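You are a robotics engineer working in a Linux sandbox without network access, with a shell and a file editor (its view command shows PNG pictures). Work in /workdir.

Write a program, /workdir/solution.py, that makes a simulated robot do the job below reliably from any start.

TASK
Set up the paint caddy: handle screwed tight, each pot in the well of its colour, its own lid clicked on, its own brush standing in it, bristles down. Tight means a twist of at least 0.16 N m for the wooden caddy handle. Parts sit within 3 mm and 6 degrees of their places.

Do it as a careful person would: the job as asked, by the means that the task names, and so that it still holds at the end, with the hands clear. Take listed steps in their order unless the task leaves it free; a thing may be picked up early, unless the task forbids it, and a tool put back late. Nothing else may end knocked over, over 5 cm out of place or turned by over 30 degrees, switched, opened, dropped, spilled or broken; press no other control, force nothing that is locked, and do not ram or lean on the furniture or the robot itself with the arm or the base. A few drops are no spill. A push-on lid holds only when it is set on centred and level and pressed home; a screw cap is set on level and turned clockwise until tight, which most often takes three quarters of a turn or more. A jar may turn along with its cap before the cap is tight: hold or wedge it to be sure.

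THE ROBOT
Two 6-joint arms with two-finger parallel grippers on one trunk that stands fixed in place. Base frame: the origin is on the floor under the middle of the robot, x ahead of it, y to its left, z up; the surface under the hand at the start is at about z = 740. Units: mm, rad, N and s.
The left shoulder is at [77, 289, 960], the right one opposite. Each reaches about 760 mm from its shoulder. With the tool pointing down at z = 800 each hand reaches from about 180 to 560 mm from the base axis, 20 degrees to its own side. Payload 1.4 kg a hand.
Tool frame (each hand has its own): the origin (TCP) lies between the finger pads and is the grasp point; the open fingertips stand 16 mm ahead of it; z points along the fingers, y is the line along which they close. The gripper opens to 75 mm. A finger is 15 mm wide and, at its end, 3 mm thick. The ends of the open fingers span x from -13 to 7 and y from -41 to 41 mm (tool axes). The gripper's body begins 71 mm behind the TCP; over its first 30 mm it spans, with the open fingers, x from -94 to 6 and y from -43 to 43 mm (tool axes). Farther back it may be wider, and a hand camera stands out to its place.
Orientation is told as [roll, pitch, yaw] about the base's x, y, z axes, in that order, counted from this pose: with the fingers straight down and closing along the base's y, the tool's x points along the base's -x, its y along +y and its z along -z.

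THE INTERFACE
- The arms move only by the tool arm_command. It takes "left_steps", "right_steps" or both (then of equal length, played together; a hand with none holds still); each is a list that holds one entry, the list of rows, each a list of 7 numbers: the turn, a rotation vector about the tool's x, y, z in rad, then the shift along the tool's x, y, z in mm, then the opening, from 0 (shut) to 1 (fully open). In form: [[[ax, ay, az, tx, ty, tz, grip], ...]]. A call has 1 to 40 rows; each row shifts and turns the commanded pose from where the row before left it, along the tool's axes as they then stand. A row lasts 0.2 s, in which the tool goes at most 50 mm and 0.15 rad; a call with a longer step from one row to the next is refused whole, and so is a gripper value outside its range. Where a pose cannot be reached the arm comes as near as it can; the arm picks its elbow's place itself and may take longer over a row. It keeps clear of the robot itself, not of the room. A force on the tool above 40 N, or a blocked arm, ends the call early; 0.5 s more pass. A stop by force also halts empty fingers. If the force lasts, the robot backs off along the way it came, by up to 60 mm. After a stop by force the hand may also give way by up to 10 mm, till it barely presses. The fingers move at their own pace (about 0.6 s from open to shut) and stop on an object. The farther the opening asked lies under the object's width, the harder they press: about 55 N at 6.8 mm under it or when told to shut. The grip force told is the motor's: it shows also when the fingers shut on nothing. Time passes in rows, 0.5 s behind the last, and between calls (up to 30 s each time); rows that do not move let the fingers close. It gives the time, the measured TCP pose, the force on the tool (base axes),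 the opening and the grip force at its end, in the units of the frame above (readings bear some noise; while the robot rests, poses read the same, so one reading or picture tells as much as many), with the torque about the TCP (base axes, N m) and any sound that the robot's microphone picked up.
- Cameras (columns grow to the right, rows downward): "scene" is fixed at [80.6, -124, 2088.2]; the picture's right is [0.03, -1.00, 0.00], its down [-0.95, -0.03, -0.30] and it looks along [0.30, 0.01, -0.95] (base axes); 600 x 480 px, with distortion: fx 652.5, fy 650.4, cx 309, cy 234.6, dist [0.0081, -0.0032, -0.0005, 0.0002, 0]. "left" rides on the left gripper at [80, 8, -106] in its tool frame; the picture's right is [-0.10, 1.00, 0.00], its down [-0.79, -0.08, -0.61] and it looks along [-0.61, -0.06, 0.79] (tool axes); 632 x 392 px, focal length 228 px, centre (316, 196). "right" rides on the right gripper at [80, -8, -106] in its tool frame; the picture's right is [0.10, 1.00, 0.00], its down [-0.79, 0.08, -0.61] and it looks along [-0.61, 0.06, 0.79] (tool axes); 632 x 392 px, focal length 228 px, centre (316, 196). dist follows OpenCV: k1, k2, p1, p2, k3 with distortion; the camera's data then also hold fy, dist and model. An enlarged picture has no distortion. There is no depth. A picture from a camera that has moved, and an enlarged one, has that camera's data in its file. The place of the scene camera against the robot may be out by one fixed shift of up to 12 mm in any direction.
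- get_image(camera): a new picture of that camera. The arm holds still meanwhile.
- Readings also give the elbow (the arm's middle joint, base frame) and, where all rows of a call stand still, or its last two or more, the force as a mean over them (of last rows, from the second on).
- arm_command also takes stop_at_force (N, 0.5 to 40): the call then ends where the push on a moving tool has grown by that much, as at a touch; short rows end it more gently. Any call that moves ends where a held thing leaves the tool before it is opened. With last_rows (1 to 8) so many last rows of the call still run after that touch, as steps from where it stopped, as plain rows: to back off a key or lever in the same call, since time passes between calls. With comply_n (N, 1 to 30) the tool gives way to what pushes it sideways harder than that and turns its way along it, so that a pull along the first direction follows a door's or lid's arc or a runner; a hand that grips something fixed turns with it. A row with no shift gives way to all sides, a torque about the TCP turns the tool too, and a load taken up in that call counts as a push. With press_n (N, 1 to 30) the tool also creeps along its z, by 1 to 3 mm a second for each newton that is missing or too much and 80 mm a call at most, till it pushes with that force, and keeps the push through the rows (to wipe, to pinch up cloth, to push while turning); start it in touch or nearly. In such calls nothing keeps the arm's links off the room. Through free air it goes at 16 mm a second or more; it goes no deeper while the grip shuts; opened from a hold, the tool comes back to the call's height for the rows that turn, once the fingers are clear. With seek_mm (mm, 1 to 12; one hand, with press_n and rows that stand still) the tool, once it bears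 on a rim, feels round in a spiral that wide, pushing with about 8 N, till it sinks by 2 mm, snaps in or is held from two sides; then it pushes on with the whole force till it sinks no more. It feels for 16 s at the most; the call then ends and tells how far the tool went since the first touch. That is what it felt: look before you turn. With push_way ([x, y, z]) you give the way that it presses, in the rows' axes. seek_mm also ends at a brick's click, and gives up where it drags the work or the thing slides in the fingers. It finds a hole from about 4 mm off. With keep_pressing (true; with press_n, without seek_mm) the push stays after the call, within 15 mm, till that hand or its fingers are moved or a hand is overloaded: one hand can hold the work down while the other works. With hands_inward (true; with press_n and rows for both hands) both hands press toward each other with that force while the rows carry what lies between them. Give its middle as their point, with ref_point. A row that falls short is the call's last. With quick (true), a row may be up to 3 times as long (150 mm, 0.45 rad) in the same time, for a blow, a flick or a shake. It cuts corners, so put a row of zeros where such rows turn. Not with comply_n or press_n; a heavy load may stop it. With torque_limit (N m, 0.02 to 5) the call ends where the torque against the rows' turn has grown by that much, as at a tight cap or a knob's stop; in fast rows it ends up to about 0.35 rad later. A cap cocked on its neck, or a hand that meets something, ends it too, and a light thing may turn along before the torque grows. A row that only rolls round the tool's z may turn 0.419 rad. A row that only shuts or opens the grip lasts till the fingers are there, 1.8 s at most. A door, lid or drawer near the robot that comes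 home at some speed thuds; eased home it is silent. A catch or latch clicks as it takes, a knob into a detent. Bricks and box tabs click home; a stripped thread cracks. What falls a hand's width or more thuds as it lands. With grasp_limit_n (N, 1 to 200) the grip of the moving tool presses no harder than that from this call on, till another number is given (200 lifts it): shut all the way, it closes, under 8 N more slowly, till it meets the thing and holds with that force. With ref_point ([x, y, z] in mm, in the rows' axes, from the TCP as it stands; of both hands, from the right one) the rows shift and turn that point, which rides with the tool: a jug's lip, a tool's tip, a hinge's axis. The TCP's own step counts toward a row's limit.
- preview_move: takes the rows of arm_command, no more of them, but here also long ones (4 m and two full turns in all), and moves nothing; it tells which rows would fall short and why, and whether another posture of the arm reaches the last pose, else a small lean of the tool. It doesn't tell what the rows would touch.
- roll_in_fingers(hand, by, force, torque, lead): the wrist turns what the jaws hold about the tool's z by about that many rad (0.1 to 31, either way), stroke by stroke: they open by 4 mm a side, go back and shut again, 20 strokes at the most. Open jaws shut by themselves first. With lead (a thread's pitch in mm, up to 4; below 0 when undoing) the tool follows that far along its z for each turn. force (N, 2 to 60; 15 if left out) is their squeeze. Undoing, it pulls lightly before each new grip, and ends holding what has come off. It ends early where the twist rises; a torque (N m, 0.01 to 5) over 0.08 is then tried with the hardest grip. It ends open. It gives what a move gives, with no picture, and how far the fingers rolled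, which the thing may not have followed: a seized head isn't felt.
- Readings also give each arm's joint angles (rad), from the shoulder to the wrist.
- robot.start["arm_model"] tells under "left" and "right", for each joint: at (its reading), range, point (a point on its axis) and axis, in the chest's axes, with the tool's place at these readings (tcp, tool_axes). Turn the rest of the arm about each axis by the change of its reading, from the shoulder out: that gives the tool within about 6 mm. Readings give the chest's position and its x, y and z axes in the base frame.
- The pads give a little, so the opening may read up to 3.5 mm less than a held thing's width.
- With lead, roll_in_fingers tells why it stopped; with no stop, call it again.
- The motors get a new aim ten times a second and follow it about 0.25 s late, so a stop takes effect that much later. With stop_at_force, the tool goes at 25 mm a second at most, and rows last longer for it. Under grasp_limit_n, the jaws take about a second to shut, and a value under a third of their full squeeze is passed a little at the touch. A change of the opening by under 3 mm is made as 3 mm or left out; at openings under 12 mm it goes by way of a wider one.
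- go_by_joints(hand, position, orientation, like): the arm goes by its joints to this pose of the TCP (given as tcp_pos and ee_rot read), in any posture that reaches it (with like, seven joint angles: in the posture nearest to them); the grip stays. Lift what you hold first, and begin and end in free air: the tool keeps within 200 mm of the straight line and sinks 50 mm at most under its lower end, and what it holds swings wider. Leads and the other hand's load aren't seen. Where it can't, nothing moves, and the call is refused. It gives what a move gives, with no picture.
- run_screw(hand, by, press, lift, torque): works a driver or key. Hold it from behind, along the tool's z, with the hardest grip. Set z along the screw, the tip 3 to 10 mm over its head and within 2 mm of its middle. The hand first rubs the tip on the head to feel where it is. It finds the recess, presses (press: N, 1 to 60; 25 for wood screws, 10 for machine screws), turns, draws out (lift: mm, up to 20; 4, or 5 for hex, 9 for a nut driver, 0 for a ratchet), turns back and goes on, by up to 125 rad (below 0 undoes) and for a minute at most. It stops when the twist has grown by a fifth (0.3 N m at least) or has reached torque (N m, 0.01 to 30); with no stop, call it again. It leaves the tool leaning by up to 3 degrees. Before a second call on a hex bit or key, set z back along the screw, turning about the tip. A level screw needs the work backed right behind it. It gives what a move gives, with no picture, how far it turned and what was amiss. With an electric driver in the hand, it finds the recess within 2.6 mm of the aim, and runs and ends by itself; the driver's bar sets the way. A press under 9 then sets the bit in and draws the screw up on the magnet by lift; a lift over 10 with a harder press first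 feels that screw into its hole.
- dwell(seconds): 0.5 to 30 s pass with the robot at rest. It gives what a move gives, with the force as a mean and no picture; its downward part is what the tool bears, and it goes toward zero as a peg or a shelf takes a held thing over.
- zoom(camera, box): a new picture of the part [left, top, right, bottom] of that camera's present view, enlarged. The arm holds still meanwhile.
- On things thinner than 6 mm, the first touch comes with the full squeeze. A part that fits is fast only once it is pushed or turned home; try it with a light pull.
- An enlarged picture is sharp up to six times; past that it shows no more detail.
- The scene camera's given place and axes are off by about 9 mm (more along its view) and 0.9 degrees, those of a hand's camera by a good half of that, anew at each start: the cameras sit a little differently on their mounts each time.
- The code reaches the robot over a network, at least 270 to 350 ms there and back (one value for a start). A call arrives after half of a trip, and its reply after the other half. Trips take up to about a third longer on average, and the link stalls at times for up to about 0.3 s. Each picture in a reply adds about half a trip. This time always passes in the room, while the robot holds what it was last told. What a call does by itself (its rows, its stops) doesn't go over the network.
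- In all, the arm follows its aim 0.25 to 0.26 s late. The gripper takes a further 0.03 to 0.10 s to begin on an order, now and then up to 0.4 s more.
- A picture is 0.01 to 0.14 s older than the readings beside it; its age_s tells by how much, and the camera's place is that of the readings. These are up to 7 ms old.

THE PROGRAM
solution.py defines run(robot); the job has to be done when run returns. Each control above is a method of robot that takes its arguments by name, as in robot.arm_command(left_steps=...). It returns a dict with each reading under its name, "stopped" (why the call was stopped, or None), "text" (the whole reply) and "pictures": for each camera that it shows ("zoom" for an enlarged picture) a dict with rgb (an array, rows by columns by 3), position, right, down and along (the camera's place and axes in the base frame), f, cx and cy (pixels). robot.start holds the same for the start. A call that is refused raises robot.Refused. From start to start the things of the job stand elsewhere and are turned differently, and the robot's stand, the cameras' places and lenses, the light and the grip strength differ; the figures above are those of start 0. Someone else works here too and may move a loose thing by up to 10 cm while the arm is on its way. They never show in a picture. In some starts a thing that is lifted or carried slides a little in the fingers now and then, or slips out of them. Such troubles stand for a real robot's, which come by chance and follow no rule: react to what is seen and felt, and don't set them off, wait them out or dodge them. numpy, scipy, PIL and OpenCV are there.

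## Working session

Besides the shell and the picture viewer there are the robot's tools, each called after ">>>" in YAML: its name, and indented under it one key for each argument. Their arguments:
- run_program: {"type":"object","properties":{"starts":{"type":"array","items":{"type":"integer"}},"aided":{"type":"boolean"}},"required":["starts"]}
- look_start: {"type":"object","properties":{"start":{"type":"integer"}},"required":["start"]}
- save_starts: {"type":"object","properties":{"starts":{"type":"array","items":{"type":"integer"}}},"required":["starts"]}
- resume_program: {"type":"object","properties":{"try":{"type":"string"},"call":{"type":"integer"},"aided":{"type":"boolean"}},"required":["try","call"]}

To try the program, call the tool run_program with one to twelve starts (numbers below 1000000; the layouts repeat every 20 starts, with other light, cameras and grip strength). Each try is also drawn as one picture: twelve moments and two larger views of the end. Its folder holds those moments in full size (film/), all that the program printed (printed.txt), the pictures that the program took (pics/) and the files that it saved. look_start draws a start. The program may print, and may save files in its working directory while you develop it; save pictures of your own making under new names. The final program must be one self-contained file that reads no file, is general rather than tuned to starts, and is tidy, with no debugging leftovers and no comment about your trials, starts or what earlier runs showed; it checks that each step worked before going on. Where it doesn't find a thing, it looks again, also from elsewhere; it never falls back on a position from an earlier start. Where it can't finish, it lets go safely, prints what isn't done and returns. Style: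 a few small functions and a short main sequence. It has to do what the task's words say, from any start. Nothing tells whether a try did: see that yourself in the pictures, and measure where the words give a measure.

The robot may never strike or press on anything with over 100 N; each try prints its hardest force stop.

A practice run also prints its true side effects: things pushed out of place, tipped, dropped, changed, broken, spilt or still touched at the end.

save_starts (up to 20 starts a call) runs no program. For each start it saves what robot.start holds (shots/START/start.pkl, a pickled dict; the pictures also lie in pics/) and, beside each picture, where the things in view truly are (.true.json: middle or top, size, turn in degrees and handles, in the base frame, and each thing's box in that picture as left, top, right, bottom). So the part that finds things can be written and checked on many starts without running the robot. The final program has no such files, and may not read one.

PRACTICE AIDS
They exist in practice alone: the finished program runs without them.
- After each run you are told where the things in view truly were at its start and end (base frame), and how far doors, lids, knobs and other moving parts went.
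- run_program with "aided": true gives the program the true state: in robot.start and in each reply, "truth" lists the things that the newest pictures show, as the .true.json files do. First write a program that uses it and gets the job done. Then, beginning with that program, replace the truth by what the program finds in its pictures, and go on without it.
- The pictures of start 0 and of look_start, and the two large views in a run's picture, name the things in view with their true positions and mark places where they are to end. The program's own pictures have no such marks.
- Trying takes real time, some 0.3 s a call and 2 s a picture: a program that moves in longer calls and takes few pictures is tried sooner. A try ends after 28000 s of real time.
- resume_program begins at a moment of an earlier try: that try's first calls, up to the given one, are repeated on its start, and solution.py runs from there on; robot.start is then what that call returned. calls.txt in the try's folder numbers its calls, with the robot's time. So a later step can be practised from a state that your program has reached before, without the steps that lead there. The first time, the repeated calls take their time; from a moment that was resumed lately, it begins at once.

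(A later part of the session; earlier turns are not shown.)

```bash
cd /workdir; cat src/p4_world.py src/p5_cal.py src/p5_survey.py
```

```text
# ---------------------------------------------------------------- keeping clear

# Along a finger: z, the x of its far edge, its thickness.
FINGER = [(16.5, -7, 3), (0, -20, 7), (-20, -38, 14), (-35, -55, 21), (-52, -93, 30), (-68, -94, 30)]


def hand_hulls(opening):
    """The hand as convex sets of points in the tool frame."""
    finger = np.array([[x, opening / 2 + y, z] for z, far, thick in FINGER for x in (7.5, far) for y in (0, thick)])
    body = np.array([[x, y, z] for x in (-94, 8) for y in (-45, 45) for z in (-66, -170)])
    return [finger[k:k + 8] * [1, sign, 1] for k in range(0, 20, 4) for sign in (1, -1)] + [body]


def hand_balls(side, opening):
    """The hand as balls (x, y, z, radius) in the tool frame."""
    balls = []
    for z in np.arange(16.5, -69, -8.5):
        far, thick = (np.interp(-z, [-row[0] for row in FINGER], [row[k] for row in FINGER]) for k in (1, 2))
        balls += [[x, sign * (opening / 2 + y), z, 1] for x in np.linspace(7, far, int((7 - far) / 18) + 2)
                  for y in (0, thick) for sign in (1, -1)]
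    balls += [[x, y, -80, 14] for x in np.linspace(-84, -2, 6) for y in np.linspace(-35, 35, 5)]
    balls += [[-44, 0, z, 34] for z in (-110, -140, -170)] + [[x, 0, -117, 10] for x in range(0, 80, 15)]
    return np.array(balls + [[89, 9 * SIDES[side], -118, 25]])


def arm_balls(arm, q):
    """Middles and radii of balls that cover the wrist and the forearm."""
    _, points, axes = frames(arm.side, q)
    elbow, joint, wrist = (points[..., k, :] for k in (2, 3, 4))
    out = axes[..., 4, :] * SIDES[arm.side]
    return np.stack([wrist + out * 40, wrist + out * 80, joint, (2 * joint + elbow) / 3], -2), [42, 42, 50, 45]


class World:
    """What is known of the table."""

    def __init__(self, arms):
        self.arms = arms
        self.caddy, self.block = Caddy(), Block()
        self.handle = Part("handle", "brown")
        self.pots, self.lids, self.brushes = ([Part(kind, c) for c in COLOURS] for kind in ("pot", "lid", "brush"))
        self.parts = [self.handle, *self.pots, *self.lids, *self.brushes]
        self.spots = []            # where things have stood: table is under them, the leaflet behind them
        self.seated = []           # the parts that are in their places
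        self.surveyed, self.sweeps = False, 0
        self.active = arms[0]      # the arm that moved last

    def set_caddy(self, T):
        self.caddy.pose = T
        for part in self.seated:
            part.pose = self.caddy.place(part)

    def things(self):
        return [thing for thing in (self.caddy, self.block, *self.parts) if thing.pose is not None]

    def clearance(self, points, radii, skip=()):
        """The least gap that each set of balls leaves to the things around."""
        gaps = [box_distance(np.eye(4), [-200, -450, 0], [155, 450, 895], points)]
        if self.surveyed:
            ys, spots = np.arange(-900, 900, 20), np.array(self.spots)
            back = (spots[:, 0] + 50 - np.maximum(abs(ys[:, None] - spots[:, 1]) - 40, 0)).max(1)
            back = np.interp(points[..., 1], ys, np.maximum(back, 590))
            gaps.append(back + 0.36 * (points[..., 2] - TABLE) - points[..., 0])
        else:
            gaps.append(points[..., 2] - 895)
        low, high = points.reshape(-1, 3).min(0), points.reshape(-1, 3).max(0)
        for thing in self.things():
            if thing not in skip:
                middle = thing.pose[:3, 3]
                if norm(middle - np.clip(middle, low, high)) < (240 if thing is self.caddy else 170):
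                    gaps.append(thing.distance(points))
        return (np.min(gaps, 0) - radii).min(-1)

    def gap(self, arm, T, opening, skip=()):
        """The least gap around the arm at each of these tool poses; that to the table counts fourfold."""
        balls = hand_balls(arm.side, opening)
        middles, radii = arm_balls(arm, arm.joints(T))
        points, radii = np.concatenate([apply(T, balls[:, :3]), middles], -2), np.r_[balls[:, 3], radii]
        return np.minimum(4 * ((points[..., 2] - radii).min(-1) - TABLE), self.clearance(points, radii, skip))


# ---------------------------------------------------------------- looking and calibrating

def look(arm, points=None):
    """A view from the hand's camera, enlarged on these points if any are given."""
    if points is None:
        picture = arm.robot.get_image(camera=arm.side)["pictures"][arm.side]
    else:
        u = arm.lens.pixels(apply(inv(arm.tool @ arm.eye), points))
        size = np.array(arm.lens.free.shape[::-1])
        low, high = np.clip(u.min(0), 0, size), np.clip(u.max(0), 0, size)
        half = (size - 0.01) * np.clip(((high - low) / size).max(), 0.2, 1) / 2
        middle = np.clip((low + high) / 2, half, size - half)
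        box = np.r_[middle - half, middle + half].tolist()
        picture = arm.robot.zoom(camera=arm.side, box=box)["pictures"]["zoom"]
    q = inverse(arm.side, camera_pose(picture) @ inv(arm.mount)) + arm.slack
    view = View(picture, arm.at(q) @ arm.eye, None if points is None else arm.white)
    view.q, view.tool, arm.white = q, arm.at(q), view.white
    view.free[view.cover([apply(view.tool, h) for h in hand_hulls(arm.width)], arm.doubt * view.f[0] / 130)] = 0
    return view


def fan(arm):
    """Poses high over the arm's half of the table, from which its camera sweeps it."""
    s = SIDES[arm.side]
    return [tool_pose([x, y * s, 980], yaw * s, tilt) for x, y, yaw, tilt in
            ((270, 480, -0.9, 0), (280, 450, 0.3, 0), (400, 520, 0.6, 0.3), (490, 400, 0, 0.5), (400, 300, 0, 0.15),
             (490, 100, -0.2, 0.5), (380, 100, -0.3, 0.15), (280, 100, -0.4, 0), (260, 150, -1.4, 0), (260, 130, 0.9, 0))]


def parking(arm):
    s = SIDES[arm.side]
    return tool_pose([240, 500 * s, 1040], 0.7 * s, 0.3)


def spot_caddy(world, view, anywhere):
    """Search a view for the caddy, near its last place or anywhere, and fit it freely."""
    caddy = world.caddy
    if anywhere:
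        guess = caddy.search(view, (480, view.T[1, 3]), (220, 420), np.radians(np.arange(0, 360, 8)), (0.92, 1.08))
    else:
        yaws = np.arctan2(caddy.pose[1, 0], caddy.pose[0, 0]) + np.linspace(-0.2, 0.2, 7)
        guess = caddy.search(view, caddy.pose[:3, 3], (110, 110), yaws, (0.88, 1, 1.14))
    return Fit(caddy, [view], guess, [30] * 3 + [0.1] * 3, 20)


def find_caddy(world, arm):
    for T in np.roll(fan(arm), -4, 0):
        arm.swing(T)
        view = look(arm)
        fit = spot_caddy(world, view, True)
        shot(view, 'find: %d %.2f' % (fit.count, fit.share), [fit], [(world.caddy, fit.pose)])  # DEV
        if fit.good(130, 0.75):
            world.caddy.pose = levelled(fit.pose)
            return
    if world.caddy.pose is None:
        raise Trouble("the caddy is not to be seen")


def solve_errors(arm, sightings, caddy, freedom):
    """Fit the arm's errors, and the caddy's place on the table as far as it is free, to the sightings.

    A sighting holds joint readings, the caddy in the camera's frame and its covariance.
    """
    Q, seen, covariances = (np.array(column) for column in zip(*sightings))
    spread = np.r_[[0.03, 0.015, 0.015, 0.05, 0.05, 0.05], [7] * 3, [0.006] * 3, 0.2, [10, 10, 15], [0.015] * 2,
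                   np.array([100, 100, 0.3]) * freedom]

    def placed(x):
        return nudged(caddy, [x[18], x[19], 0, 0, 0, x[20]])

    def misses(x, dq=0):
        return difference(seen, inv(arm.at(Q + dq, x[:18]) @ nudged(arm.mount, x[6:12])) @ placed(x))

    x = np.r_[arm.errors, 0, 0, 0]
    loose = np.stack([misses(x, dq) - misses(x) for dq in np.eye(6) * 0.001], -1)
    weights = inv(np.linalg.cholesky(2 * covariances + loose @ loose.swapaxes(1, 2)))
    for _ in range(4):
        miss, J = jacobian(lambda x: np.r_[(weights @ misses(x)[..., None]).ravel(), x / spread], x, spread * 1e-3)
        x = x - spread * np.linalg.lstsq(J * spread, miss, rcond=None)[0]
    arm.errors = x[:18]
    return placed(x), norm(miss[:-len(x)].reshape(-1, 6), axis=1)


def calibration_poses(arm, caddy, count):
    """Poses high over the table from which the caddy is in view, as unlike each other as can be."""
    rng, n, aim = np.random.default_rng(0), 8000, caddy.pose[:3, 3]
    places = rng.uniform([220, aim[1] - 350, 940], [520, aim[1] + 350, 1020], (n, 3))
    T = tool_pose(places, rng.uniform(-2, 2, n), rng.uniform(-0.4, 0.9, n)) @ pose(about(0, rng.uniform(-0.5, 0.5, n)))
    T = T[(arm.room(T) > 0.08) & (T[:, 1, 3] * SIDES[arm.side] > -150)]
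    corners = apply(caddy.pose, [[x, y, 0] for x in (-150, 0, 150) for y in (-45, 45)])
    u = arm.lens.pixels(apply(inv(T @ arm.eye), corners))
    inside = ((u > [30, 15]) & (u < [600, 150])).all(-1).sum(-1)
    eye = (T @ arm.eye)[:, :3, 3]
    keep = (inside >= 4) & (eye[:, 2] > 970) & (unit(eye - aim)[:, 2] > 0.45) & (eye[:, 0] > 170)
    T, q, near = T[keep], arm.joints(T[keep]), 1 - norm(eye[keep] - aim, axis=1) / 1000
    chosen = [int(np.argmax(near))]
    while len(chosen) < count:
        chosen.append(int(np.argmax(norm(q[:, None] - q[chosen], axis=2).min(1) * near)))
    return T[[chosen[0]] + sorted(chosen[1:], key=lambda i: q[i, 5])]


def sight_caddy(world, arm):
    """Look at the caddy from many poses, fitting the arm's errors on the way."""
    for attempt in range(3):
        if attempt or world.caddy.pose is None:
            find_caddy(world, arm)
        sightings = []
        for T in calibration_poses(arm, world.caddy, 11):
            arm.swing(T)
            view = look(arm)
            fit = spot_caddy(world, view, False)
            shot(view, 'cal: %d %.2f' % (fit.count, fit.share), [fit], [(world.caddy, fit.pose)])  # DEV
            if fit.good(90, 0.75):
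                sightings.append((view.q, inv(view.T) @ fit.pose, fit.covariance))
                world.caddy.pose, misses = solve_errors(arm, sightings, world.caddy.pose, 1)
        print('cal', arm.side, misses, world.caddy.pose[:2, 3], np.degrees(arm.errors[:6]), arm.errors[6:9], arm.errors[12:16], np.degrees(arm.errors[16:]))  # DEV
        if len(sightings) >= 6 and max(misses) < 5:
            arm.swing(parking(arm))
            return sightings, world.caddy.pose
    raise Trouble(f"the {arm.side} arm could not be calibrated")


def calibrate(world):
    """Calibrate both arms in one frame. The first makes sure that the caddy stayed where it was."""
    left, right = world.arms
    for arm in world.arms:
        arm.swing(parking(arm))
    for _ in range(3):
        (first, A), (second, B) = sight_caddy(world, left), sight_caddy(world, right)
        for arm, sightings in ((left, first), (right, second)):
            world.caddy.pose, _ = solve_errors(arm, sightings, nudged(A, difference(A, B) / 2), 1e-4)
            arm.doubt = 1
        left.swing(calibration_poses(left, world.caddy, 1)[0])
        fit = spot_caddy(world, look(left), False)
        left.swing(parking(left))
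        print('check', fit.count, fit.share, difference(world.caddy.pose, fit.pose))  # DEV
        if fit.good(90, 0.75) and norm(fit.pose[:2, 3] - world.caddy.pose[:2, 3]) < 6:
            return
    raise Trouble("the caddy does not keep still")


def make_arms(robot):
    arms = [Arm(robot, side) for side in SIDES]
    for arm in arms:
        arm.lens, arm.doubt = View(robot.start["pictures"][arm.side], np.eye(4)), 12
        arm.white = arm.lens.white
    return arms


# ---------------------------------------------------------------- finding things

CELL = 4.0
LEVELS = TABLE + np.array([7, 17, 37, 55, 90, 135])
GRID = np.stack(np.meshgrid(np.arange(40, 860, CELL), np.arange(-860, 860, CELL), LEVELS), -1)


def lying(part, middle, yaw):
    R = about(2, yaw) @ about(1, -np.pi / 2)
    return pose(R, [*middle[:2], TABLE + part.profile[:, 1].max()]) @ pose(p=-UP * part.length / 2)


def upright(T):
    return T[2, 2] > 0.9


def grounded(thing, T, guess):
    """The pose nearest to T in which the thing rests as it does in the guess."""
    if thing.kind == "block":
        return shifted(levelled(T), UP * (Block.HEIGHT - Caddy.HEIGHT))
    middle = apply(T, UP * thing.length / 2)
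    if abs(guess[2, 2]) > 0.9:
        return pose(guess[:3, :3], [*middle[:2], guess[2, 3]])
    return lying(thing, middle, np.arctan2(-T[1, 2], -T[0, 2]))


def rests(thing, fallen):
    """The poses in which a thing may rest over the origin of the table."""
    yaws = np.radians(np.arange(0, 360, 12))
    if thing.kind == "block":
        return pose(about(2, yaws / 2), UP * (TABLE + thing.HEIGHT))
    standing = [pose(p=UP * (TABLE + 8 * (thing.kind == "brush")))]
    return standing + [lying(thing, (0, 0), yaw) for yaw in yaws if fallen or thing.kind == "handle"]


def play(thing, T, across):
    """How far a resting thing may be off along and about its own axes."""
    if abs(T[2, 2]) > 0.9:
        return np.array([across, across, 1, 0.01, 0.01, 0.1 * isinstance(thing, Box)])
    level = 1 - abs(T[2, :3])
    return np.r_[1 + across * level, 0.15 - 0.12 * level[:2], 0]


def evidence(views, tint, known):
    """How much each point of the grid looks like this tint, in the views that show it."""
    total, weight = np.zeros((2, *GRID.shape[:3]))
    for view in views:
        free = view.free * ~view.cover([thing.hull() for thing in known], 1)
        u = view.pixels(GRID).reshape(len(GRID), -1, 2)
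        seen = sample(free, u).reshape(total.shape) * (400 / norm(GRID - view.T[:3, 3], axis=-1)) ** 2
        total += seen * sample(view.map(tint), u).reshape(total.shape)
        weight += seen
    return np.float32(total / (weight + 0.2))


def best_views(views, points):
    """The views that show most of these points, and largest."""
    return sorted(views, key=lambda view: -sample(view.free, view.pixels(points)[None]).mean() * view.scale(points[0]))[:5]


def flipped(part, T):
    return T @ pose(about(0, np.pi), UP * (part.length + part.profile[0, 0]))


def right_way_round(part, T, views, others):
    """Whether the dark, hollow end of a pot or lid is seen where this pose has it."""
    ring, vote = ellipse(0, 0, 1, 1, 24)[0], 0
    for view, end in product(views, (-1, 1)):
        points = apply(T, np.vstack([ring * r + UP * part.length * (end > 0) for r in (12, 16, 20)]))
        facing, u = end * T[:3, 2] @ unit(view.T[:3, 3] - points[0]), view.pixels(points)[None]
        if facing > 0.25 and (sample(view.free, u)[0] * unhidden(points, view.T[:3, 3], others)).mean() > 0.8:
            bright = view.hsv[..., 2].copy()
            shade = np.median(sample(bright, u)) / np.percentile(bright[view.cover([part.hull(T)])  & (view.map(part.tint) > 0.2) | view.cover([points])], 85)
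            vote += facing * end * (shade - 0.54 - 0.2 * end * T[2, 2]) * -HOLLOW[part.kind]
    print('  round', part.name, round(vote, 2))  # DEV
    return vote >= 0


def locate(thing, views, known, fallen):
    """The pose at which a thing best fills the evidence of its tint and fits the views, or None."""
    volume, half = evidence(views, thing.tint, known) ** 2, 28
    near = np.stack(np.meshgrid(*[np.arange(-half, half + 1) * CELL] * 2, LEVELS), -1)
    scores = []
    for T in rests(thing, fallen):
        depth = thing.painted(apply(inv(T), near))
        inside, around = depth < -1, (depth > 4) & (depth < 22)
        stencil = np.float32(inside / inside.sum() - around / around.sum())
        scores.append(sum(cv2.matchTemplate(volume[..., k], stencil[..., k], cv2.TM_CCORR) for k in range(len(LEVELS))))
    scores, fits = np.array(scores), []
    for _ in range(5):
        k, j, i = np.unravel_index(np.argmax(scores), scores.shape)
        if scores[k, j, i] < 0.12 or any(fit.good(100, 0.85) for fit in fits):
            break
        T = shifted(rests(thing, fallen)[k], GRID[j + half, i + half, 0] * [1, 1, 0])
        for guess in [T] if upright(T) else [T, flipped(thing, T)]:
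            fits.append(Fit(thing, best_views(views, thing.hull(T)), guess, play(thing, guess, 8), 10, known))
            fits[-1].pose = grounded(thing, fits[-1].pose, guess)
            fits[-1].score = scores[k, j, i]  # DEV
        scores[:, max(j - 6, 0):j + 7, max(i - 6, 0):i + 7] = 0
    if not any(f.good(30, 0.8) for f in fits): print('locate', thing.name, [(round(float(f.score), 2), f.count, round(float(f.share), 2)) for f in fits])  # DEV
    fits = [fit for fit in fits if fit.good(30, 0.6)]
    if not fits:
        return None
    T = max(fits, key=lambda fit: fit.weight * fit.share).pose
    return flipped(thing, T) if thing.kind in HOLLOW and not right_way_round(thing, T, views, known) else T


def park(world, arm):
    if norm(arm.tool[:3, 3] - parking(arm)[:3, 3]) > 20:
        travel(world, arm, parking(arm))


def sweep(world):
    """Views of the whole table, from other places each time."""
    views, rng = [], np.random.default_rng(world.sweeps)
    for arm in sorted(world.arms, key=lambda arm: arm is not world.active):
        park(world, arm)
    for arm in world.arms:
        arm.opening = 75.0
        for T in fan(arm):
            other = pose(about(2, rng.uniform(-0.3, 0.3)) @ T[:3, :3], T[:3, 3] + [0, rng.uniform(-40, 40), 0])
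            travel(world, arm, other if world.sweeps and arm.room(other) > 0.05 else T)
            views.append(look(arm))
        park(world, arm)
    world.sweeps += 1
    return views


def locate_caddy(world, views):
    caddy, guess = world.caddy, levelled(world.caddy.pose)
    for view in sorted(views, key=lambda view: abs(view.T[1, 3] - caddy.pose[1, 3])):
        world.set_caddy(guess)
        fit = Fit(caddy, views, guess, play(caddy, guess, 8), 10, world.seated)
        if fit.good(150, 0.7):
            return world.set_caddy(fit.pose)
        guess = levelled(spot_caddy(world, view, True).pose)
    raise Trouble("the caddy is not to be seen")


def fit_in_place(world, part, views, others):
    return Fit(part, views, world.caddy.place(part), [2, 2, 4, 0.04, 0.04, 0], 6, others)


def survey(world):
    """Look over the table and find everything."""
    world.surveyed = False
    views = sweep(world)
    pickle.dump([dump(v) for v in views], open('views%03d.pkl' % SPY[0].n, 'wb')); keep(world)  # DEV
    locate_caddy(world, views)
    for part in list(world.seated):
        fit = fit_in_place(world, part, views, [world.caddy, *world.seated])
        print('  seated', part.name, fit.count, round(fit.share, 2), difference(part.pose, fit.pose)[:3], tru(part))  # DEV
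        if fit.visible > 40 and fit.share < 0.4:
            world.seated.remove(part)
    known = [world.caddy, *world.seated]
    for fallen in (False, False, True):
        for thing in (world.block, *world.brushes, *world.pots, *world.lids, world.handle):
            if thing in known:
                continue
            thing.pose = locate(thing, views, known, fallen)
            if thing.pose is not None:
                world.spots.append(thing.hull().mean(0)[:2])
            elif thing is not world.block and not fallen:
                fit = fit_in_place(world, thing, views, known)
                thing.pose = fit.pose if fit.good(40, 0.7) else None
            known += [thing] * (thing.pose is not None)
            if thing.pose is not None: print('  found', thing.name, apply(thing.pose, UP * getattr(thing, 'length', 0) / 2), round(thing.pose[2, 2], 2), tru(thing))  # DEV
    world.spots += list(apply(world.caddy.pose, list(product((-150, -50, 50, 150), (-40, 40), [0])))[:, :2])
    world.surveyed = True
```

```bash
cd /workdir; cat src/p6_moves.py
```

```text
# ---------------------------------------------------------------- planning

GRIPS = {"pot": [(48, 6, 13), (53, 6, 13), (53, 10, 6), (14, 6, 13)],    # height on the part, on the pad; room a side
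         "lid": [(14, 6, 9.5), (14, 10, 9.5), (16, 11, 6), (7, 11, 6)],
         "brush": [(122, 6, 12), (132, 6, 12), (128, 11, 6), (120, 13.5, 6)],
         "handle": [(90, 6, 12), (50, 8, 9), (90, 11, 6), (50, 11, 5)]}
SQUEEZE = {"pot": 20, "lid": 30, "brush": 20, "handle": 30}
LIFT = {"pot": 45, "lid": 40, "brush": 60, "handle": 45}

# Heights of a part over its place: hovering, the stops on the way down, the most at which it is in.
DESCENT = {"handle": (21, [10], 10), "pot": (29, [16, 1], 6), "lid": (15, [4], 5.5), "brush": (89, [60, 30, 3], 12)}

Grasp = namedtuple("Grasp", "pose width room cost")             # pose: of the tool in the part's frame
Move = namedtuple("Move", "arm grasp take leave")               # take, leave: tool poses


def grasps(part):
    """The ways to hold a part, but for a turn about its axis."""
    found = []
    for rank, (height, depth, room) in enumerate(GRIPS[part.kind]):
        width = 2 * part.radius(height)
        balls = hand_balls("left", width + 5)
        for tilt in np.radians(np.arange(-180, 180, 7.5) if height < part.length / 2 - 1 else np.arange(-135, 136, 7.5)):
            G = tool_pose(UP * height, 0, tilt) @ pose(p=[3, 0, -depth])
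            if (part.depth(apply(G, balls[:, :3])) - balls[:, 3]).min() > 0.5:
                found.append(Grasp(G, width, room, 1.5 * rank + 5 * abs(tilt - 0.25)))
    return found


def opening_for(part, at, width, room=4.5):
    """How far the fingers open to pass over a part at this pose and reach a grip of this width."""
    return min((2 * part.profile[:, 1].max() if abs(at[2, 2]) > 0.5 else width) + 2 * room, 75)


def rate(world, arm, part, at, G, opening):
    """Of all turns of the tool pose G about the part at pose `at`, the best and its merit."""
    lift = UP * max(LIFT[part.kind], (DESCENT[part.kind][0] + 12) * (world.caddy.distance(at[:3, 3]) < 0))
    T = at @ pose(about(2, np.radians(np.arange(0, 360, 6)))) @ G
    room = np.minimum(arm.room(T), arm.room(shifted(T, lift)))
    usable = (room > 0.04) & ((T @ arm.eye)[:, 2, 3] > TABLE + 20)
    if not usable.any():
        return -np.inf, None
    T, room = T[usable], room[usable]
    gap = np.full(len(T), np.inf)
    for share in (0, 0.4, 1):
        clear = gap > 1.5
        if clear.any():
            gap[clear] = np.minimum(gap[clear], world.gap(arm, shifted(T[clear], lift * share), opening, [part]))
    merit = np.where(gap > 1.5, np.minimum(gap, 12) + 25 * np.minimum(room, 0.3), -np.inf)
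    merit -= 0.5 * abs(arm.joints(T)[:, 5])
    return merit.max(), T[np.argmax(merit)]


def choices(world, part, at, end, among=None):
    """The usable holds at one end of a move ("taking" or "leaving"): {(arm, grasp number): (merit, tool pose)}."""
    options, found = grasps(part), {}
    for arm, k in among if among is not None else product(world.arms, range(len(options))):
        opening = opening_for(part, at, options[k].width, options[k].room if end == "taking" else 4.5)
        merit, T = rate(world, arm, part, at, options[k].pose, opening)
        if merit > -np.inf:
            found[arm, k] = merit - 0.6 * options[k].cost, T
    return found


def best_move(part, takes, leaves):
    """The best move by a grasp that serves at both ends, or None."""
    both = {key: (takes[key][0], leaves[key][0]) for key in takes if key in leaves}
    if both:
        key = max(both, key=lambda key: min(both[key]) + 0.3 * sum(both[key]))
        return Move(key[0], grasps(part)[key[1]], takes[key][1], leaves[key][1])


def last_holds(world, part):
    """The holds with which a part can be put in its place."""
    if part is not world.handle:
        holds = choices(world, part, world.caddy.place(part), "leaving")
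        if part.kind == "lid" and holds:
            overhang = {key: norm((T[:3, 3] - frames(key[0].side, key[0].joints(T))[1][3])[:2]) for key, (_, T) in holds.items()}
            return {key: holds[key] for key in holds if overhang[key] < max(110, min(overhang.values()) + 10)}
        return holds
    merits = {}
    for arm, (k, grasp) in product(world.arms, enumerate(grasps(part))):
        run = stroke(world, arm, grasp.pose) if grasp.width > 30 else []
        if len(run):
            merits[arm, k] = min(len(run), 20) - 2 * grasp.cost, run[0]
    return dict(sorted(merits.items(), key=lambda item: -item[1][0])[:1])


def next_move(world, part, direct):
    """The next move toward the part's place and the pose of its stop on the table, if it needs one."""
    takes, leaves = choices(world, part, part.pose, "taking"), last_holds(world, part)
    if not takes or not leaves:
        return None
    if direct and (upright(part.pose) or part.kind not in HOLLOW) and best_move(part, takes, leaves):
        return best_move(part, takes, leaves), None
    spots, onward = free_spots(world, part), dict(leaves)
    for stop in [pose(p=spot) for spot in spots if part.kind != "brush"]:
        if choices(world, part, stop, "taking", leaves):
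            sets = choices(world, part, stop, "leaving")
            if best_move(part, takes, sets):
                return best_move(part, takes, sets), stop
            onward.update(sets)
    for spot, yaw in product(spots, np.radians([180, 135, 225, 90, 270, 0, 45, 315])):
        stop = lying(part, spot, yaw)
        move = not upright(part.pose) and best_move(part, takes, choices(world, part, stop, "leaving", takes))
        if move and choices(world, part, stop, "taking", onward):
            return move, stop
    return None


def stranded(world, part):
    """Whether a part would be hard to take once those before it are in place."""
    earlier = world.parts[:world.parts.index(part)]
    poses = [other.pose for other in earlier]
    for other in earlier:
        other.pose = world.caddy.place(other)
    takes = choices(world, part, part.pose, "taking")
    for other, T in zip(earlier, poses):
        other.pose = T
    return len(takes) < 2


def blocker(world, part):
    """A lid or bare pot without which this part could be moved."""
    fixed = [part] + [thing for lid, pot in zip(world.lids, world.pots) if lid in world.seated for thing in (lid, pot)]
    movable = [other for other in world.pots + world.lids if other not in fixed and other.pose is not None]
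    ends = np.array([part.pose[:3, 3], world.caddy.place(part)[:3, 3]])
    for other in sorted(movable, key=lambda other: other.distance(ends).min())[:4]:
        T, other.pose = other.pose, None
        way = next_move(world, part, True)
        other.pose = T
        if way and next_move(world, other, False):
            return other
    raise Trouble(f"there is no way to move the {part.name}")


def travel(world, arm, T):
    """Take the hand and its load to T by the lowest way that is clear."""
    arm.anchor()
    start, end = arm.q + arm.slack, arm.joints(T)
    shoulder = np.array([60, 300 * SIDES[arm.side], 0])

    def raised(T, height):
        inward = unit((shoulder - T[:3, 3]) * [1, 1, 0]) * max(height - 40, 0) * 0.4
        return np.clip(arm.joints(shifted(T, UP * height + inward)), LOW + 0.03, HIGH - 0.03)

    def tightness(path):
        tools = arm.at(path)
        gap = world.gap(arm, tools, max(arm.opening, arm.width), [arm.load])
        if arm.load:
            points = apply(tools, arm.load.hull(arm.held))
            gap = np.minimum(gap, np.minimum(world.clearance(points, 0, [arm.load]), points[..., 2].min(-1) - TABLE))
        away = [norm(tools[:, :3, 3] - tools[k, :3, 3], axis=1) for k in (0, -1)]
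        slope = 0.1 if world.surveyed else 0.6
        need = np.minimum.reduce([gap[0] - 2 + slope * away[0], gap[-1] - 2 + slope * away[1], 18 + 0 * gap])
        return (need - gap).max()

    ways = []
    for first, second in ((0, 0), (40, 40), (0, 80), (80, 0), (80, 80), (140, 60), (60, 140), (140, 140), (200, 200), (270, 270)):
        stops = [start, raised(arm.tool, first), raised(T, second), end]
        path = np.vstack([start] + [np.linspace(a, b, int(abs(b - a).max() / 0.05) + 2)[1:]
                                    for a, b in zip(stops, stops[1:]) if abs(b - a).max() > 0.003])
        ways.append((tightness(path), path))
        if ways[-1][0] <= 0:
            break
    tight, path = min(ways, key=lambda way: way[0])
    if tight > 0: print('tight way', arm.side, round(tight, 1))  # DEV
    if tight > 15 and world.surveyed:
        raise Trouble("no clear way")
    world.active = arm
    arm.follow(np.vstack([path[1:3], path[4:-3:2], path[-2:]]))


def carrying(tool, held, goal):
    """The tool pose nearest to this one that puts a held part at goal."""
    axis = (tool @ held)[:3, 2]
    turn = unit(np.cross(axis, goal[:3, 2])) * np.arccos(np.clip(axis @ goal[:3, 2], -1, 1))
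    T = pose(rot(turn)) @ tool
    return shifted(T, goal[:3, 3] - (T @ held)[:3, 3])


def free_spots(world, part):
    """Places on the table with room around them, those that both arms reach well first."""
    grid = np.stack(np.meshgrid(np.arange(290, 560, 20.0), np.arange(-400, 401, 20.0), [TABLE + 10]), -1).reshape(-1, 3)
    table = cv2.convexHull(np.float32(world.spots)[:, :2].copy())
    grid = grid[[cv2.pointPolygonTest(table, (x, y), True) > -25 for x, y, _ in grid]]
    room = np.min([thing.distance(grid) for thing in world.things() if thing is not part], 0)
    merit = 3 * np.minimum(room, 95) - 0.5 * norm(grid[:, :2] - [340, 0.4 * world.caddy.pose[1, 3]], axis=1)
    spots = []
    for k in np.argsort(-merit):
        if room[k] > 45 and all(norm(grid[k, :2] - spot[:2]) > 50 for spot in spots):
            spots.append(grid[k] - 10 * UP)
    return spots[:8]


def stroke(world, arm, G):
    """The longest clockwise run of tool poses around the seated handle, 5 degrees apart, for a hold G."""
    T = pose(about(2, np.radians(np.arange(350, -350, -5))), world.caddy.place(world.handle)[:3, 3]) @ G
    free = np.minimum(arm.room(T), arm.room(shifted(T, UP * 45))) > 0.07
    if free.any():
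        free[free] = world.gap(arm, T[free], 60, [world.handle]) > 8
    run = max(np.split(np.arange(len(T)), np.flatnonzero(np.diff(free)) + 1), key=lambda run: free[run].sum())
    spare = max(len(run) - 21, 0) // 2
    return T[run[spare:len(run) - spare]] if free[run].sum() > 5 else []
```

```bash
cd /workdir; cat src/p7_steps.py src/p8_main.py; cat dev/aid.py dev/inject.py dev/res.py
```

```text
# ---------------------------------------------------------------- handling

TRIALS = [(0, 0)] * 3 + [(1.5, 0), (-1.5, 0), (0, 1.5), (0, -1.5)] * 2 + [(3, 0), (-3, 0)]      # mm off the aim


def around(thing, margin):
    return np.vstack([thing.hull() + margin * way for way in np.r_[np.eye(3), -np.eye(3)]])


def sight(world, arm, part):
    """Measure where a resting part is. Returns the view."""
    view = look(arm, around(part, 14))
    fit = Fit(part, [view], part.pose, play(part, part.pose, 6), 10, world.things())
    shot(view, 'see %s: %d %.2f' % (part.name, fit.count, fit.share), [fit], [(part, fit.pose)])  # DEV
    print('see', part.name, fit.count, round(fit.share, 2), difference(part.pose, fit.pose)[:3], apply(fit.pose, [0, 0, part.length / 2]), tru(part))  # DEV
    if not fit.good(20, 0.6):
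        raise Trouble(f"the {part.name} is not where it was")
    part.pose = fit.pose
    return view


def sight_load(world, arm, view):
    """Measure how the part sits in the fingers: as it was gripped, unless it has slid. Tells if it was seen."""
    part, guess, spread = arm.load, view.tool @ arm.gripped, np.array([1.5, 1.5, 1.5, 0.02, 0.02, 0])
    fit = Fit(part, [view], guess, spread, 5, world.things())
    if not fit.good(25, 0.8) or norm(difference(guess, fit.pose)[:5] / spread[:5]) > 3:
        slid = max((Fit(part, [view], guess, wide * spread, 4 * wide, world.things()) for wide in (3, 6)),
                   key=lambda fit: fit.count)
        print('  slid?', fit.count, round(fit.share, 2), difference(guess, fit.pose)[:5] / spread[:5], slid.count, round(slid.share, 2))  # DEV
        if slid.good(1.15 * fit.count + 3, 0.65):
            fit, arm.gripped = slid, inv(view.tool) @ slid.pose
    d = difference(guess, fit.pose)  # DEV
    shot(view, 'held %s: %d %.2f' % (part.name, fit.count, fit.share), [fit], [(part, fit.pose)])  # DEV
    print('held', part.name, fit.count, round(fit.share, 2), d[:3], np.degrees(d[3:5]), apply(fit.pose, [0, 0, part.length / 2]), round(np.degrees(np.arccos(fit.pose[2, 2])), 1), tru(part))  # DEV
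    if fit.good(15, 0.45):
        part.pose, arm.held = fit.pose, inv(view.tool) @ fit.pose
    return fit.good(15, 0.45)


def sight_caddy_again(world, views):
    caddy = world.caddy
    fit = Fit(caddy, views, levelled(caddy.pose), [4, 4, 1, 0.004, 0.004, 0.03], 8, world.things())
    shot(views[0], 'caddy: %d %.2f' % (fit.count, fit.share), [fit], [(caddy, fit.pose)])  # DEV
    print('caddy', fit.count, round(fit.share, 2), difference(caddy.pose, fit.pose)[:3], fit.pose[:3, 3], ypr(fit.pose), tru(caddy))  # DEV
    if fit.good(40, 0.5):
        world.set_caddy(fit.pose)
    elif fit.visible > 60:
        raise Trouble("the caddy is not where it was")


def measure(world, arm):
    """Look at the load and at its place together. Returns the place."""
    part = arm.load
    seat = world.caddy.place(part)
    entry = apply(seat, ellipse(0, 0, 36, 36, 8)[0] + UP * (DESCENT[part.kind][0] - 22))
    views = [look(arm), look(arm, np.vstack([around(part, 8), entry]))]
    if not sight_load(world, arm, views[1]):
        raise Trouble(f"the {part.name} is not seen in the fingers")
    sight_caddy_again(world, views)
    seat = world.caddy.place(part)
    if part.kind == "lid":
        pot = world.pots[COLOURS.index(part.tint)]
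        fit = Fit(pot, views[1:], pot.pose, [1, 1, 0.5, 0.01, 0.01, 0], 4, world.things())
        shot(views[1], 'pot: %d %.2f' % (fit.count, fit.share), [fit], [(pot, fit.pose)])  # DEV
        print('pot', fit.count, round(fit.share, 2), apply(fit.pose, UP * 62) - apply(pot.pose, UP * 62))  # DEV
        if fit.good(20, 0.6):
            seat = shifted(seat, (apply(fit.pose, UP * pot.length) - apply(pot.pose, UP * pot.length)) * [1, 1, 0])
    return seat


def grasp(world, part, move):
    """Look at a part from close by and grip it. Returns the tool's pose."""
    arm, lift = move.arm, UP * LIFT[part.kind]
    grip = inv(part.pose) @ move.take
    for other in world.arms:
        if other is not arm:
            park(world, other)
    arm.opening = wide = opening_for(part, part.pose, move.grasp.width, move.grasp.room)
    travel(world, arm, shifted(move.take, lift))
    sight(world, arm, part)
    arm.line(shifted(part.pose @ grip, 0.75 * lift), 5)
    sight(world, arm, part)
    T = part.pose @ grip
    if arm.room(T) < 0 or world.gap(arm, shifted(T, UP * (move.take - T)[2, 3]), arm.opening, [part]) < -2.5:
        raise Trouble(f"no room to take the {part.name}")
    arm.line(shifted(T, UP * 12), 6)
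    arm.line(T, 3)
    print('at', arm.tool[:3, 3] - T[:3, 3], arm.force)  # DEV
    if norm(arm.tool[:3, 3] - T[:3, 3]) > 3:
        arm.line(T, 3)
        print('at', arm.tool[:3, 3] - T[:3, 3], arm.force)  # DEV
    if norm(arm.tool[:3, 3] - T[:3, 3]) > 6:
        raise Trouble(f"the fingers did not get around the {part.name}")
    held = inv(arm.tool) @ part.pose
    arm.grip(0, grasp_limit_n=SQUEEZE[part.kind])
    print('width', arm.width)  # DEV
    if not -5 < arm.width - move.grasp.width < 3:
        arm.grip(wide)
        raise Trouble(f"the fingers missed the {part.name}")
    arm.held = arm.gripped = shifted(held, [0, (inv(T) @ part.pose - held)[1, 3], 0])
    return T


def take(world, part, move):
    """Grip a part, lift it and see how it is held."""
    arm, T = move.arm, grasp(world, part, move)
    arm.load, part.home = part, part.pose
    arm.line(shifted(T, UP * LIFT[part.kind]), 8)
    sight_load(world, arm, look(arm, around(part, 12)))


def let_go(world, arm):
    """Open the fingers, rise, and make sure that the part stays."""
    part = arm.load
    arm.press(arm.tool, 0)
    arm.load = None
    arm.grip(opening_for(part, part.pose, arm.width, 5.5))
    arm.line(shifted(arm.tool, UP * LIFT[part.kind]), 6)


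def set_down(world, arm, stop, T):
    part = arm.load
    travel(world, arm, shifted(T, UP * LIFT[part.kind]))
    sight_load(world, arm, look(arm, around(part, 12)))
    T = carrying(arm.tool, arm.held, stop)
    arm.line(shifted(T, UP * 8), 5)
    arm.line(shifted(T, -UP), 2)
    arm.press(T, 2)
    print('set', arm.tool[:3, 3] - T[:3, 3], arm.force)  # DEV
    let_go(world, arm)
    part.pose = grounded(part, part.pose, stop)
    view = sight(world, arm, part)
    part.pose = grounded(part, part.pose, stop)
    if part.kind in HOLLOW and upright(stop) and not upright(part.home):
        part.pose = part.pose if right_way_round(part, part.pose, [view], []) else flipped(part, part.pose)


def aim_at(world, arm):
    """The tool's pose with its load in place, measured from where it is."""
    T = carrying(arm.tool, arm.held, measure(world, arm))
    if arm.room(T) < 0 or world.gap(arm, T, arm.width + 6, [arm.load]) < -2:
        raise Trouble(f"the {arm.load.name} sits askew in the fingers")
    return T


def lower(arm, T, above, stops):
    """Lower the tool toward T by stages, no farther than it follows. Returns its height over T."""
    for start, stop in zip([above] + stops, stops):
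        arm.follow(arm.joints(between(shifted(T, UP * start), shifted(T, UP * stop), 3)))
        print('down', stop, arm.tool[:3, 3] - T[:3, 3], arm.force)  # DEV
        if arm.tool[2, 3] - T[2, 3] > stop + 5:
            break
    arm.press(T, 3)
    print('press', arm.tool[:3, 3] - T[:3, 3], arm.force)  # DEV
    return arm.tool[2, 3] - T[2, 3]


def click(arm, T):
    """Press the lid home, ever harder. Tells if it was heard to snap."""
    arm.grip(0, grasp_limit_n=200)
    with suppress(Trouble):
        for push in (10, 16, 20, 24, 28):
            if "snap" not in arm.heard:
                arm.press(T, push)
                print('click', push, arm.tool[:3, 3] - T[:3, 3], arm.force, arm.heard)  # DEV
    return "snap" in arm.heard


def insert(world, arm, T):
    """Lower the load into its place, trying anew where it lands on a rim."""
    part, strays, arm.heard = arm.load, [], ""
    above, stops, most = DESCENT[part.kind]
    travel(world, arm, shifted(T, UP * (above + 14)))
    T = aim_at(world, arm)
    ahead = unit((T[:3, 3] - (T @ arm.eye)[:3, 3]) * [1, 1, 0])
    for along, aside in TRIALS:
        offset = along * ahead + aside * np.cross(UP, ahead) - np.sum(strays, 0) / (len(strays) + 1)
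        top, hover = (shifted(T, offset + UP * height) for height in (above + 9, above))
        if arm.drift >= 1000:
            arm.line(top, 5)
            arm.anchor()
        arm.follow(arm.joints(np.concatenate([between(arm.tool, top, 5), between(top, hover, 3)])))
        strays.append((arm.tool - hover)[:3, 3] * [1, 1, 0])
        print('   stray', strays[-1], offset)  # DEV
        T = aim_at(world, arm)
        offset = along * ahead + aside * np.cross(UP, ahead) - np.sum(strays, 0) / (len(strays) + 1)
        if lower(arm, shifted(T, offset), above, stops) < most and (part.kind != "lid" or click(arm, shifted(T, offset))):
            return T
    raise Trouble(f"the {part.name} does not go in")


def turn_once(arm, arc, running):
    """One stroke, in a grip light enough to slip. Where the twist rises, a firm nudge tells if it is tight."""
    twists = []
    for piece in np.array_split(np.arange(1, len(arc) - 1), (len(arc) - 2) // 3):
        arm.follow(arm.joints(arc[piece]), 5)
        twists.append(arm.twist)
        if arm.twist - np.median(running) > 0.12:
            arm.grip(0, grasp_limit_n=40)
            arm.follow(arm.joints(between(arc[piece[-1]], arc[piece[-1] + 1], turn=0.03)), 9)
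            print('nudge', np.round(np.array(twists) * 100), arm.twist)  # DEV
            if arm.twist - np.median(running) > 0.24:
                return True
            arm.grip(0, grasp_limit_n=20)
        running.append(twists[-1])
    print('stroke', np.round(np.array(twists) * 100), arm.tool[:3, 3] - arc[-2][:3, 3], arm.force, arm.width)  # DEV
    return False


def screw(world, arm, T, steps):
    """Turn the handle clockwise from T, stroke by stroke, until it is tight."""
    handle, held, running = world.handle, arm.held, [0.08]
    arm.load = None
    for count in range(int(450 / steps) + 2):
        seat = world.caddy.place(handle)
        T, axis = carrying(T, held, shifted(seat, UP * 3)), pose(p=seat[:3, 3])
        arc = axis @ pose(about(2, np.radians(-5 * np.arange(steps)))) @ inv(axis) @ T
        if count:
            arm.settle(T)
        arm.grip(0, grasp_limit_n=20)
        if not 30 < arm.width < 39:
            raise Trouble("the fingers missed the handle")
        if turn_once(arm, arc, running):
            arm.load = handle
            return
        arm.press(arc[-2], 0)
        arm.grip(56)
        arm.follow(arm.joints(np.concatenate([arc[-2::-2], [T]])))
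        handle.pose = shifted(seat, UP * 2)
        sight_caddy_again(world, [look(arm)])
        print('   ', tru(handle))  # DEV
    raise Trouble("the handle does not get tight")


def check(world, arm, part):
    """Make sure by sight that a part sits in its place."""
    part.pose = world.caddy.place(part)
    views = [look(arm), look(arm, around(part, 14))]
    sight_caddy_again(world, views)
    seat = world.caddy.place(part)
    fit = Fit(part, views[1:], seat, [2, 2, 3, 0.04, 0.04, 0], 6, world.things())
    shot(views[1], 'check %s: %d %.2f' % (part.name, fit.count, fit.share), [fit], [(part, fit.pose)])  # DEV
    d = difference(seat, fit.pose); print('CHECK', part.name, fit.count, round(fit.share, 2), d[:3], np.degrees(d[3:5]), tru(part))  # DEV
    if not fit.good(15, 0.5):
        raise Trouble(f"the {part.name} is not in its place")


def deliver(world, arm):
    """Put the load in its place and make it fast."""
    part = arm.load
    if part is world.handle:
        run = stroke(world, arm, inv(arm.held))
        T = run[0] if len(run) else None
    else:
        _, T = rate(world, arm, part, world.caddy.place(part), inv(arm.held), arm.width + 9)
    if T is None:
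        raise Trouble(f"no room to place the {part.name}")
    T = insert(world, arm, T)
    if part is world.handle:
        screw(world, arm, T, len(run))
    leave(world, arm)


def leave(world, arm):
    part = arm.load
    world.seated.append(part)
    let_go(world, arm)
    check(world, arm, part)


def screw_on(world):
    """Tighten a handle that already stands on its thread."""
    holds = last_holds(world, world.handle)
    if not holds:
        raise Trouble("there is no room to turn the handle")
    (arm, k), = holds
    hold = grasps(world.handle)[k]
    run = stroke(world, arm, hold.pose)
    screw(world, arm, grasp(world, world.handle, Move(arm, hold, run[0], None)), len(run))
    leave(world, arm)


def advance(world, part, direct=True):
    """Move a part once: to its place if allowed and possible, else to a better spot on the table."""
    keep(world)  # DEV
    if part.pose is None:
        raise Trouble(f"the {part.name} is not to be seen")
    if part is world.handle and norm((part.pose - world.caddy.place(part))[:3, 3]) < 12:
        return screw_on(world)
    way = next_move(world, part, direct)
    if way is None:
        advance(world, blocker(world, part), False)
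        way = next_move(world, part, direct and part.kind == "handle")
    if way is None:
        raise Trouble(f"there is no way to move the {part.name}")
    move, stop = way
    print('=====', part.name, move.arm.side, 'tilt', np.degrees(np.arccos(-move.take[2, 2])).round(), 'stop', stop if stop is None else stop[:3, 3])  # DEV
    if part in world.seated:
        world.seated.remove(part)
    take(world, part, move)
    if stop is None:
        deliver(world, move.arm)
    else:
        set_down(world, move.arm, stop, move.leave)


def put_down(world, arm):
    """Free the hand by setting its load down as it is held: where it came from, upright, lying or at least low."""
    part, options = arm.load, []
    stops = [(part.home, 40)] * bool(world.caddy.distance(part.home[:3, 3]) > 10)
    for spot in free_spots(world, part):
        stops += [(pose(p=spot), 40)] * (part.kind != "brush")
        stops += [(lying(part, spot, yaw), 20) for yaw in np.arange(8) * np.pi / 4]
        stops += [(shifted(part.pose, spot - part.hull()[np.argmin(part.hull()[:, 2])]), 0)]
    for stop, bonus in stops:
        merit, T = rate(world, arm, part, stop, inv(arm.held), opening_for(part, stop, arm.width))
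        options.append((merit + bonus, stop, T))
    merit, stop, T = max(options, key=lambda option: option[0])
    if T is None:
        raise Trouble(f"there is nowhere to put the {part.name} down")
    set_down(world, arm, stop, T)


def back_off(world):
    """After a setback, get the hand that was at work empty and clear."""
    arm = world.active
    if arm.load:
        arm.line(shifted(arm.tool, UP * (20 + 60 * (arm.load.kind == "brush"))), 5)
        put_down(world, arm)
    elif arm.tool[2, 3] < 940:
        arm.grip(max(arm.opening, arm.width + 11))
        arm.line(shifted(arm.tool, UP * 45), 6)


# ---------------------------------------------------------------- the job

def assemble(world):
    """Bring forward what would get hemmed in, then put every part in its place, in order."""
    for part in world.pots + world.lids:
        if part not in world.seated and part.pose is not None and stranded(world, part) and next_move(world, part, False):
            advance(world, part, False)
    for _ in range(30):
        todo = [part for part in world.parts if part not in world.seated]
        if todo:
            advance(world, todo[0])


def work(world):
    """Look, assemble and look again, until a look finds everything in place or nothing is gained."""
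    best, fruitless = 0, 0
    while fruitless < 6:
        try:
            back_off(world)
            survey(world)
            if len(world.seated) == len(world.parts):
                return
            assemble(world)
        except (Trouble, world.active.robot.Refused) as trouble:
            print("Setback:", trouble)
            _print("Setback:", str(trouble)[:70]); keep(world)  # DEV
        fruitless = 0 if len(world.seated) > best else fruitless + 1
        best = max(best, len(world.seated))


def run(robot):
    robot = Spy(robot)  # DEV
    world = World(make_arms(robot))
    try:
        calibrate(world)
        work(world)
        back_off(world)
        park(world, world.active)
    except (Trouble, robot.Refused) as trouble:
        print("Giving up:", trouble)
    todo = [part.name for part in world.parts if part not in world.seated]
    print("Not done: " + ", ".join(todo) if todo else "The caddy is set up.")
    _print("Not done:", todo)  # DEV

def true_name(p):
    if p.kind in ('caddy','block'): return {'caddy':'paint caddy','block':'brush block'}[p.kind]
    return {'handle':'wooden caddy handle','pot':p.tint+' paint pot','lid':p.tint+' funnel lid','brush':p.tint+' chubby brush'}[p.kind]
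def from_truth(world,tr,only=None):
    t=tr['paint caddy'];world.caddy.pose=pose(about(2,np.radians(t['yaw'])),[*t['centre'][:2],772])
    if only: return
    t=tr['brush block'];world.block.pose=pose(about(2,np.radians(t['yaw'])),[*t['centre'][:2],788])
    for p in world.parts:
        t=tr[true_name(p)]
        R=about(2,np.radians(t['yaw']))@about(1,-np.radians(t['tilt'])) if t['tilt']>45 else np.eye(3)
        p.pose=pose(R,t['centre'])@pose(p=[0,0,-p.length/2])
    world.spots=[p.pose[:3,3] for p in world.parts]+list(apply(world.caddy.pose,[[x,y,0] for x in(-150,-50,50,150) for y in(-40,40)]))+[apply(world.handle.pose,[0,0,100])]
    world.surveyed=True


import pickle, time
np.set_printoptions(precision=1,suppress=True,linewidth=200)
class Spy:
    def __init__(s,robot):
        SPY.append(s)
        s.r=robot;s.start=robot.start;s.Refused=robot.Refused;s.f=open('replies.txt','w');s.n=0;s.tr={t['name']:t for t in robot.start.get('truth',[])};s.last=robot.start
    def __getattr__(s,k):
        def call(**kw):
            r=getattr(s.r,k)(**kw);s.n+=1;s.last=r
            s.f.write('#%d %s %s\n%s\n'%(s.n,k,{a:(len(b[0]) if 'steps' in a else b) for a,b in kw.items()},r['text']));s.f.flush()
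            for t in r.get('truth') or []: s.tr[t['name']]=t
            if r['stopped']: print('   STOPPED',r['stopped'])
            for l in r['text'].split('\n'):
                if l.startswith('heard') or 'reach' in l or 'short' in l: print('   !',l[:200])
            return r
        return call
SPY=[];SHOTS=[0]
_print=print
def print(*a):
    with open('log.txt','a') as f: _print('#%d'%(SPY[0].n if SPY else 0),*a,file=f)
if 'truth' in globals(): print=_print
def shot(view,tag,fits=(),things=()):
    im=cv2.resize(np.clip(view.rgb/view.white*215,0,255).astype(np.uint8),None,fx=1.5,fy=1.5,interpolation=cv2.INTER_CUBIC)[:,:,::-1].copy()
    cv2.drawContours(im,cv2.findContours(np.uint8(cv2.resize(view.free,im.shape[1::-1])<.5),1,2)[0],-1,(255,0,0),1)
    P=lambda u:tuple(np.int32((u+.5)*1.5*8-4))
    for thing,T in things:
        _,p,_,_=thing.outline(apply(inv(T),view.T[:3,3]))
        for u in view.pixels(apply(T,p)): cv2.circle(im,P(u),10,(255,0,255),-1,cv2.LINE_AA,3)
    for f in fits:
        for v,p,u,a,w in f.seen:
            if v is view:
                for x in u: cv2.circle(im,P(x),7,(255,255,0),-1,cv2.LINE_AA,3)
    cv2.putText(im,tag,(5,22),0,.7,(0,255,255),2)
    if 'truth' in globals(): return im
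    cv2.imwrite('d%03d_%s.jpg'%(SPY[0].n,tag.split(':')[0].replace(' ','_')),im)
def tru(p):
    t=SPY[0].tr.get(true_name(p))
    return t and (t['centre'],t['yaw'],t['tilt'])
VIEWS=[]
def dump(v): return dict(rgb=v.rgb,T=v.T,f=v.f,c=v.centre,white=v.white,tool=v.tool,free=v.free>0)
def ypr(T): return round(np.degrees(np.arctan2(T[1,0],T[0,0])),1)
def keep(world):
    pickle.dump(dict(poses={t.name:t.pose for t in [world.caddy,world.block,*world.parts]},spots=world.spots,seated=[p.name for p in world.seated],
        arms=[{k:getattr(a,k) for k in ('errors','mount','q','slack','held','width','opening','white','doubt','commanded','aim','way','drift','push')}|dict(load=a.load and a.load.name) for a in world.arms],surveyed=world.surveyed),open('w%03d.pkl'%SPY[0].n,'wb'))
def restore(world,d):
    if isinstance(d,str): d=pickle.load(open(d,'rb'))
    by={t.name:t for t in [world.caddy,world.block,*world.parts]}
    for k,T in d['poses'].items(): by[k].pose=T
    world.spots=d['spots'];world.seated=[by[k] for k in d['seated']];world.surveyed=d['surveyed']
    for a,e in zip(world.arms,d['arms']):
        for k,v in e.items():
            if k=='load': a.load=v and by[v]
            elif k!='q' or 'truth' in globals(): setattr(a,k,v)

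def resumed(robot):
    spy=Spy(robot);st=dict(robot.start);st['pictures']={s:spy.get_image(camera=s)['pictures'][s] for s in SIDES};spy.start=st;return spy


RNG=np.random.default_rng(int(time.time()));FUSE={'n':None,'left':3}
_call=Spy.__getattr__
def _inj(s,k):
    call=_call(s,k)
    def wrapped(**kw):
        arm=next((a for a in ARMS if a.side+'_steps' in kw),None)
        if k!='arm_command' or arm is None: return call(**kw)
        if not arm.load: FUSE['n']=None;return call(**kw)
        if FUSE['n'] is None: FUSE['n']=RNG.integers(6,30) if RNG.random()<PDROP[arm.load.kind] and FUSE['left'] else 10**9
        rows=kw[arm.side+'_steps'][0];n=FUSE['n']
        if n>=len(rows): FUSE['n']-=len(rows);return call(**kw)
        rows=[r[:6]+[min((arm.width+7)/75,1) if i>=n else r[6]] for i,r in enumerate(rows[:n+4])]
        r=call(**{arm.side+'_steps':[rows]});FUSE['left']-=1;FUSE['n']=None
        print('Setback: INJECTED',arm.load.name,r[arm.side+'_tcp_pos']);_print('INJECTED',arm.load.name)
        r['text']+=' left the tool';r['stopped']='injected';return r
    return wrapped
Spy.__getattr__=_inj;ARMS=[];_make=make_arms
def make_arms(robot):
    ARMS[:]=_make(robot);return list(ARMS)


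def run(robot):
    robot = resumed(robot)
    world = World(make_arms(robot))
    restore(world, STATE)
    for arm in world.arms:
        arm.drift = 1000
    experiment(world)
```

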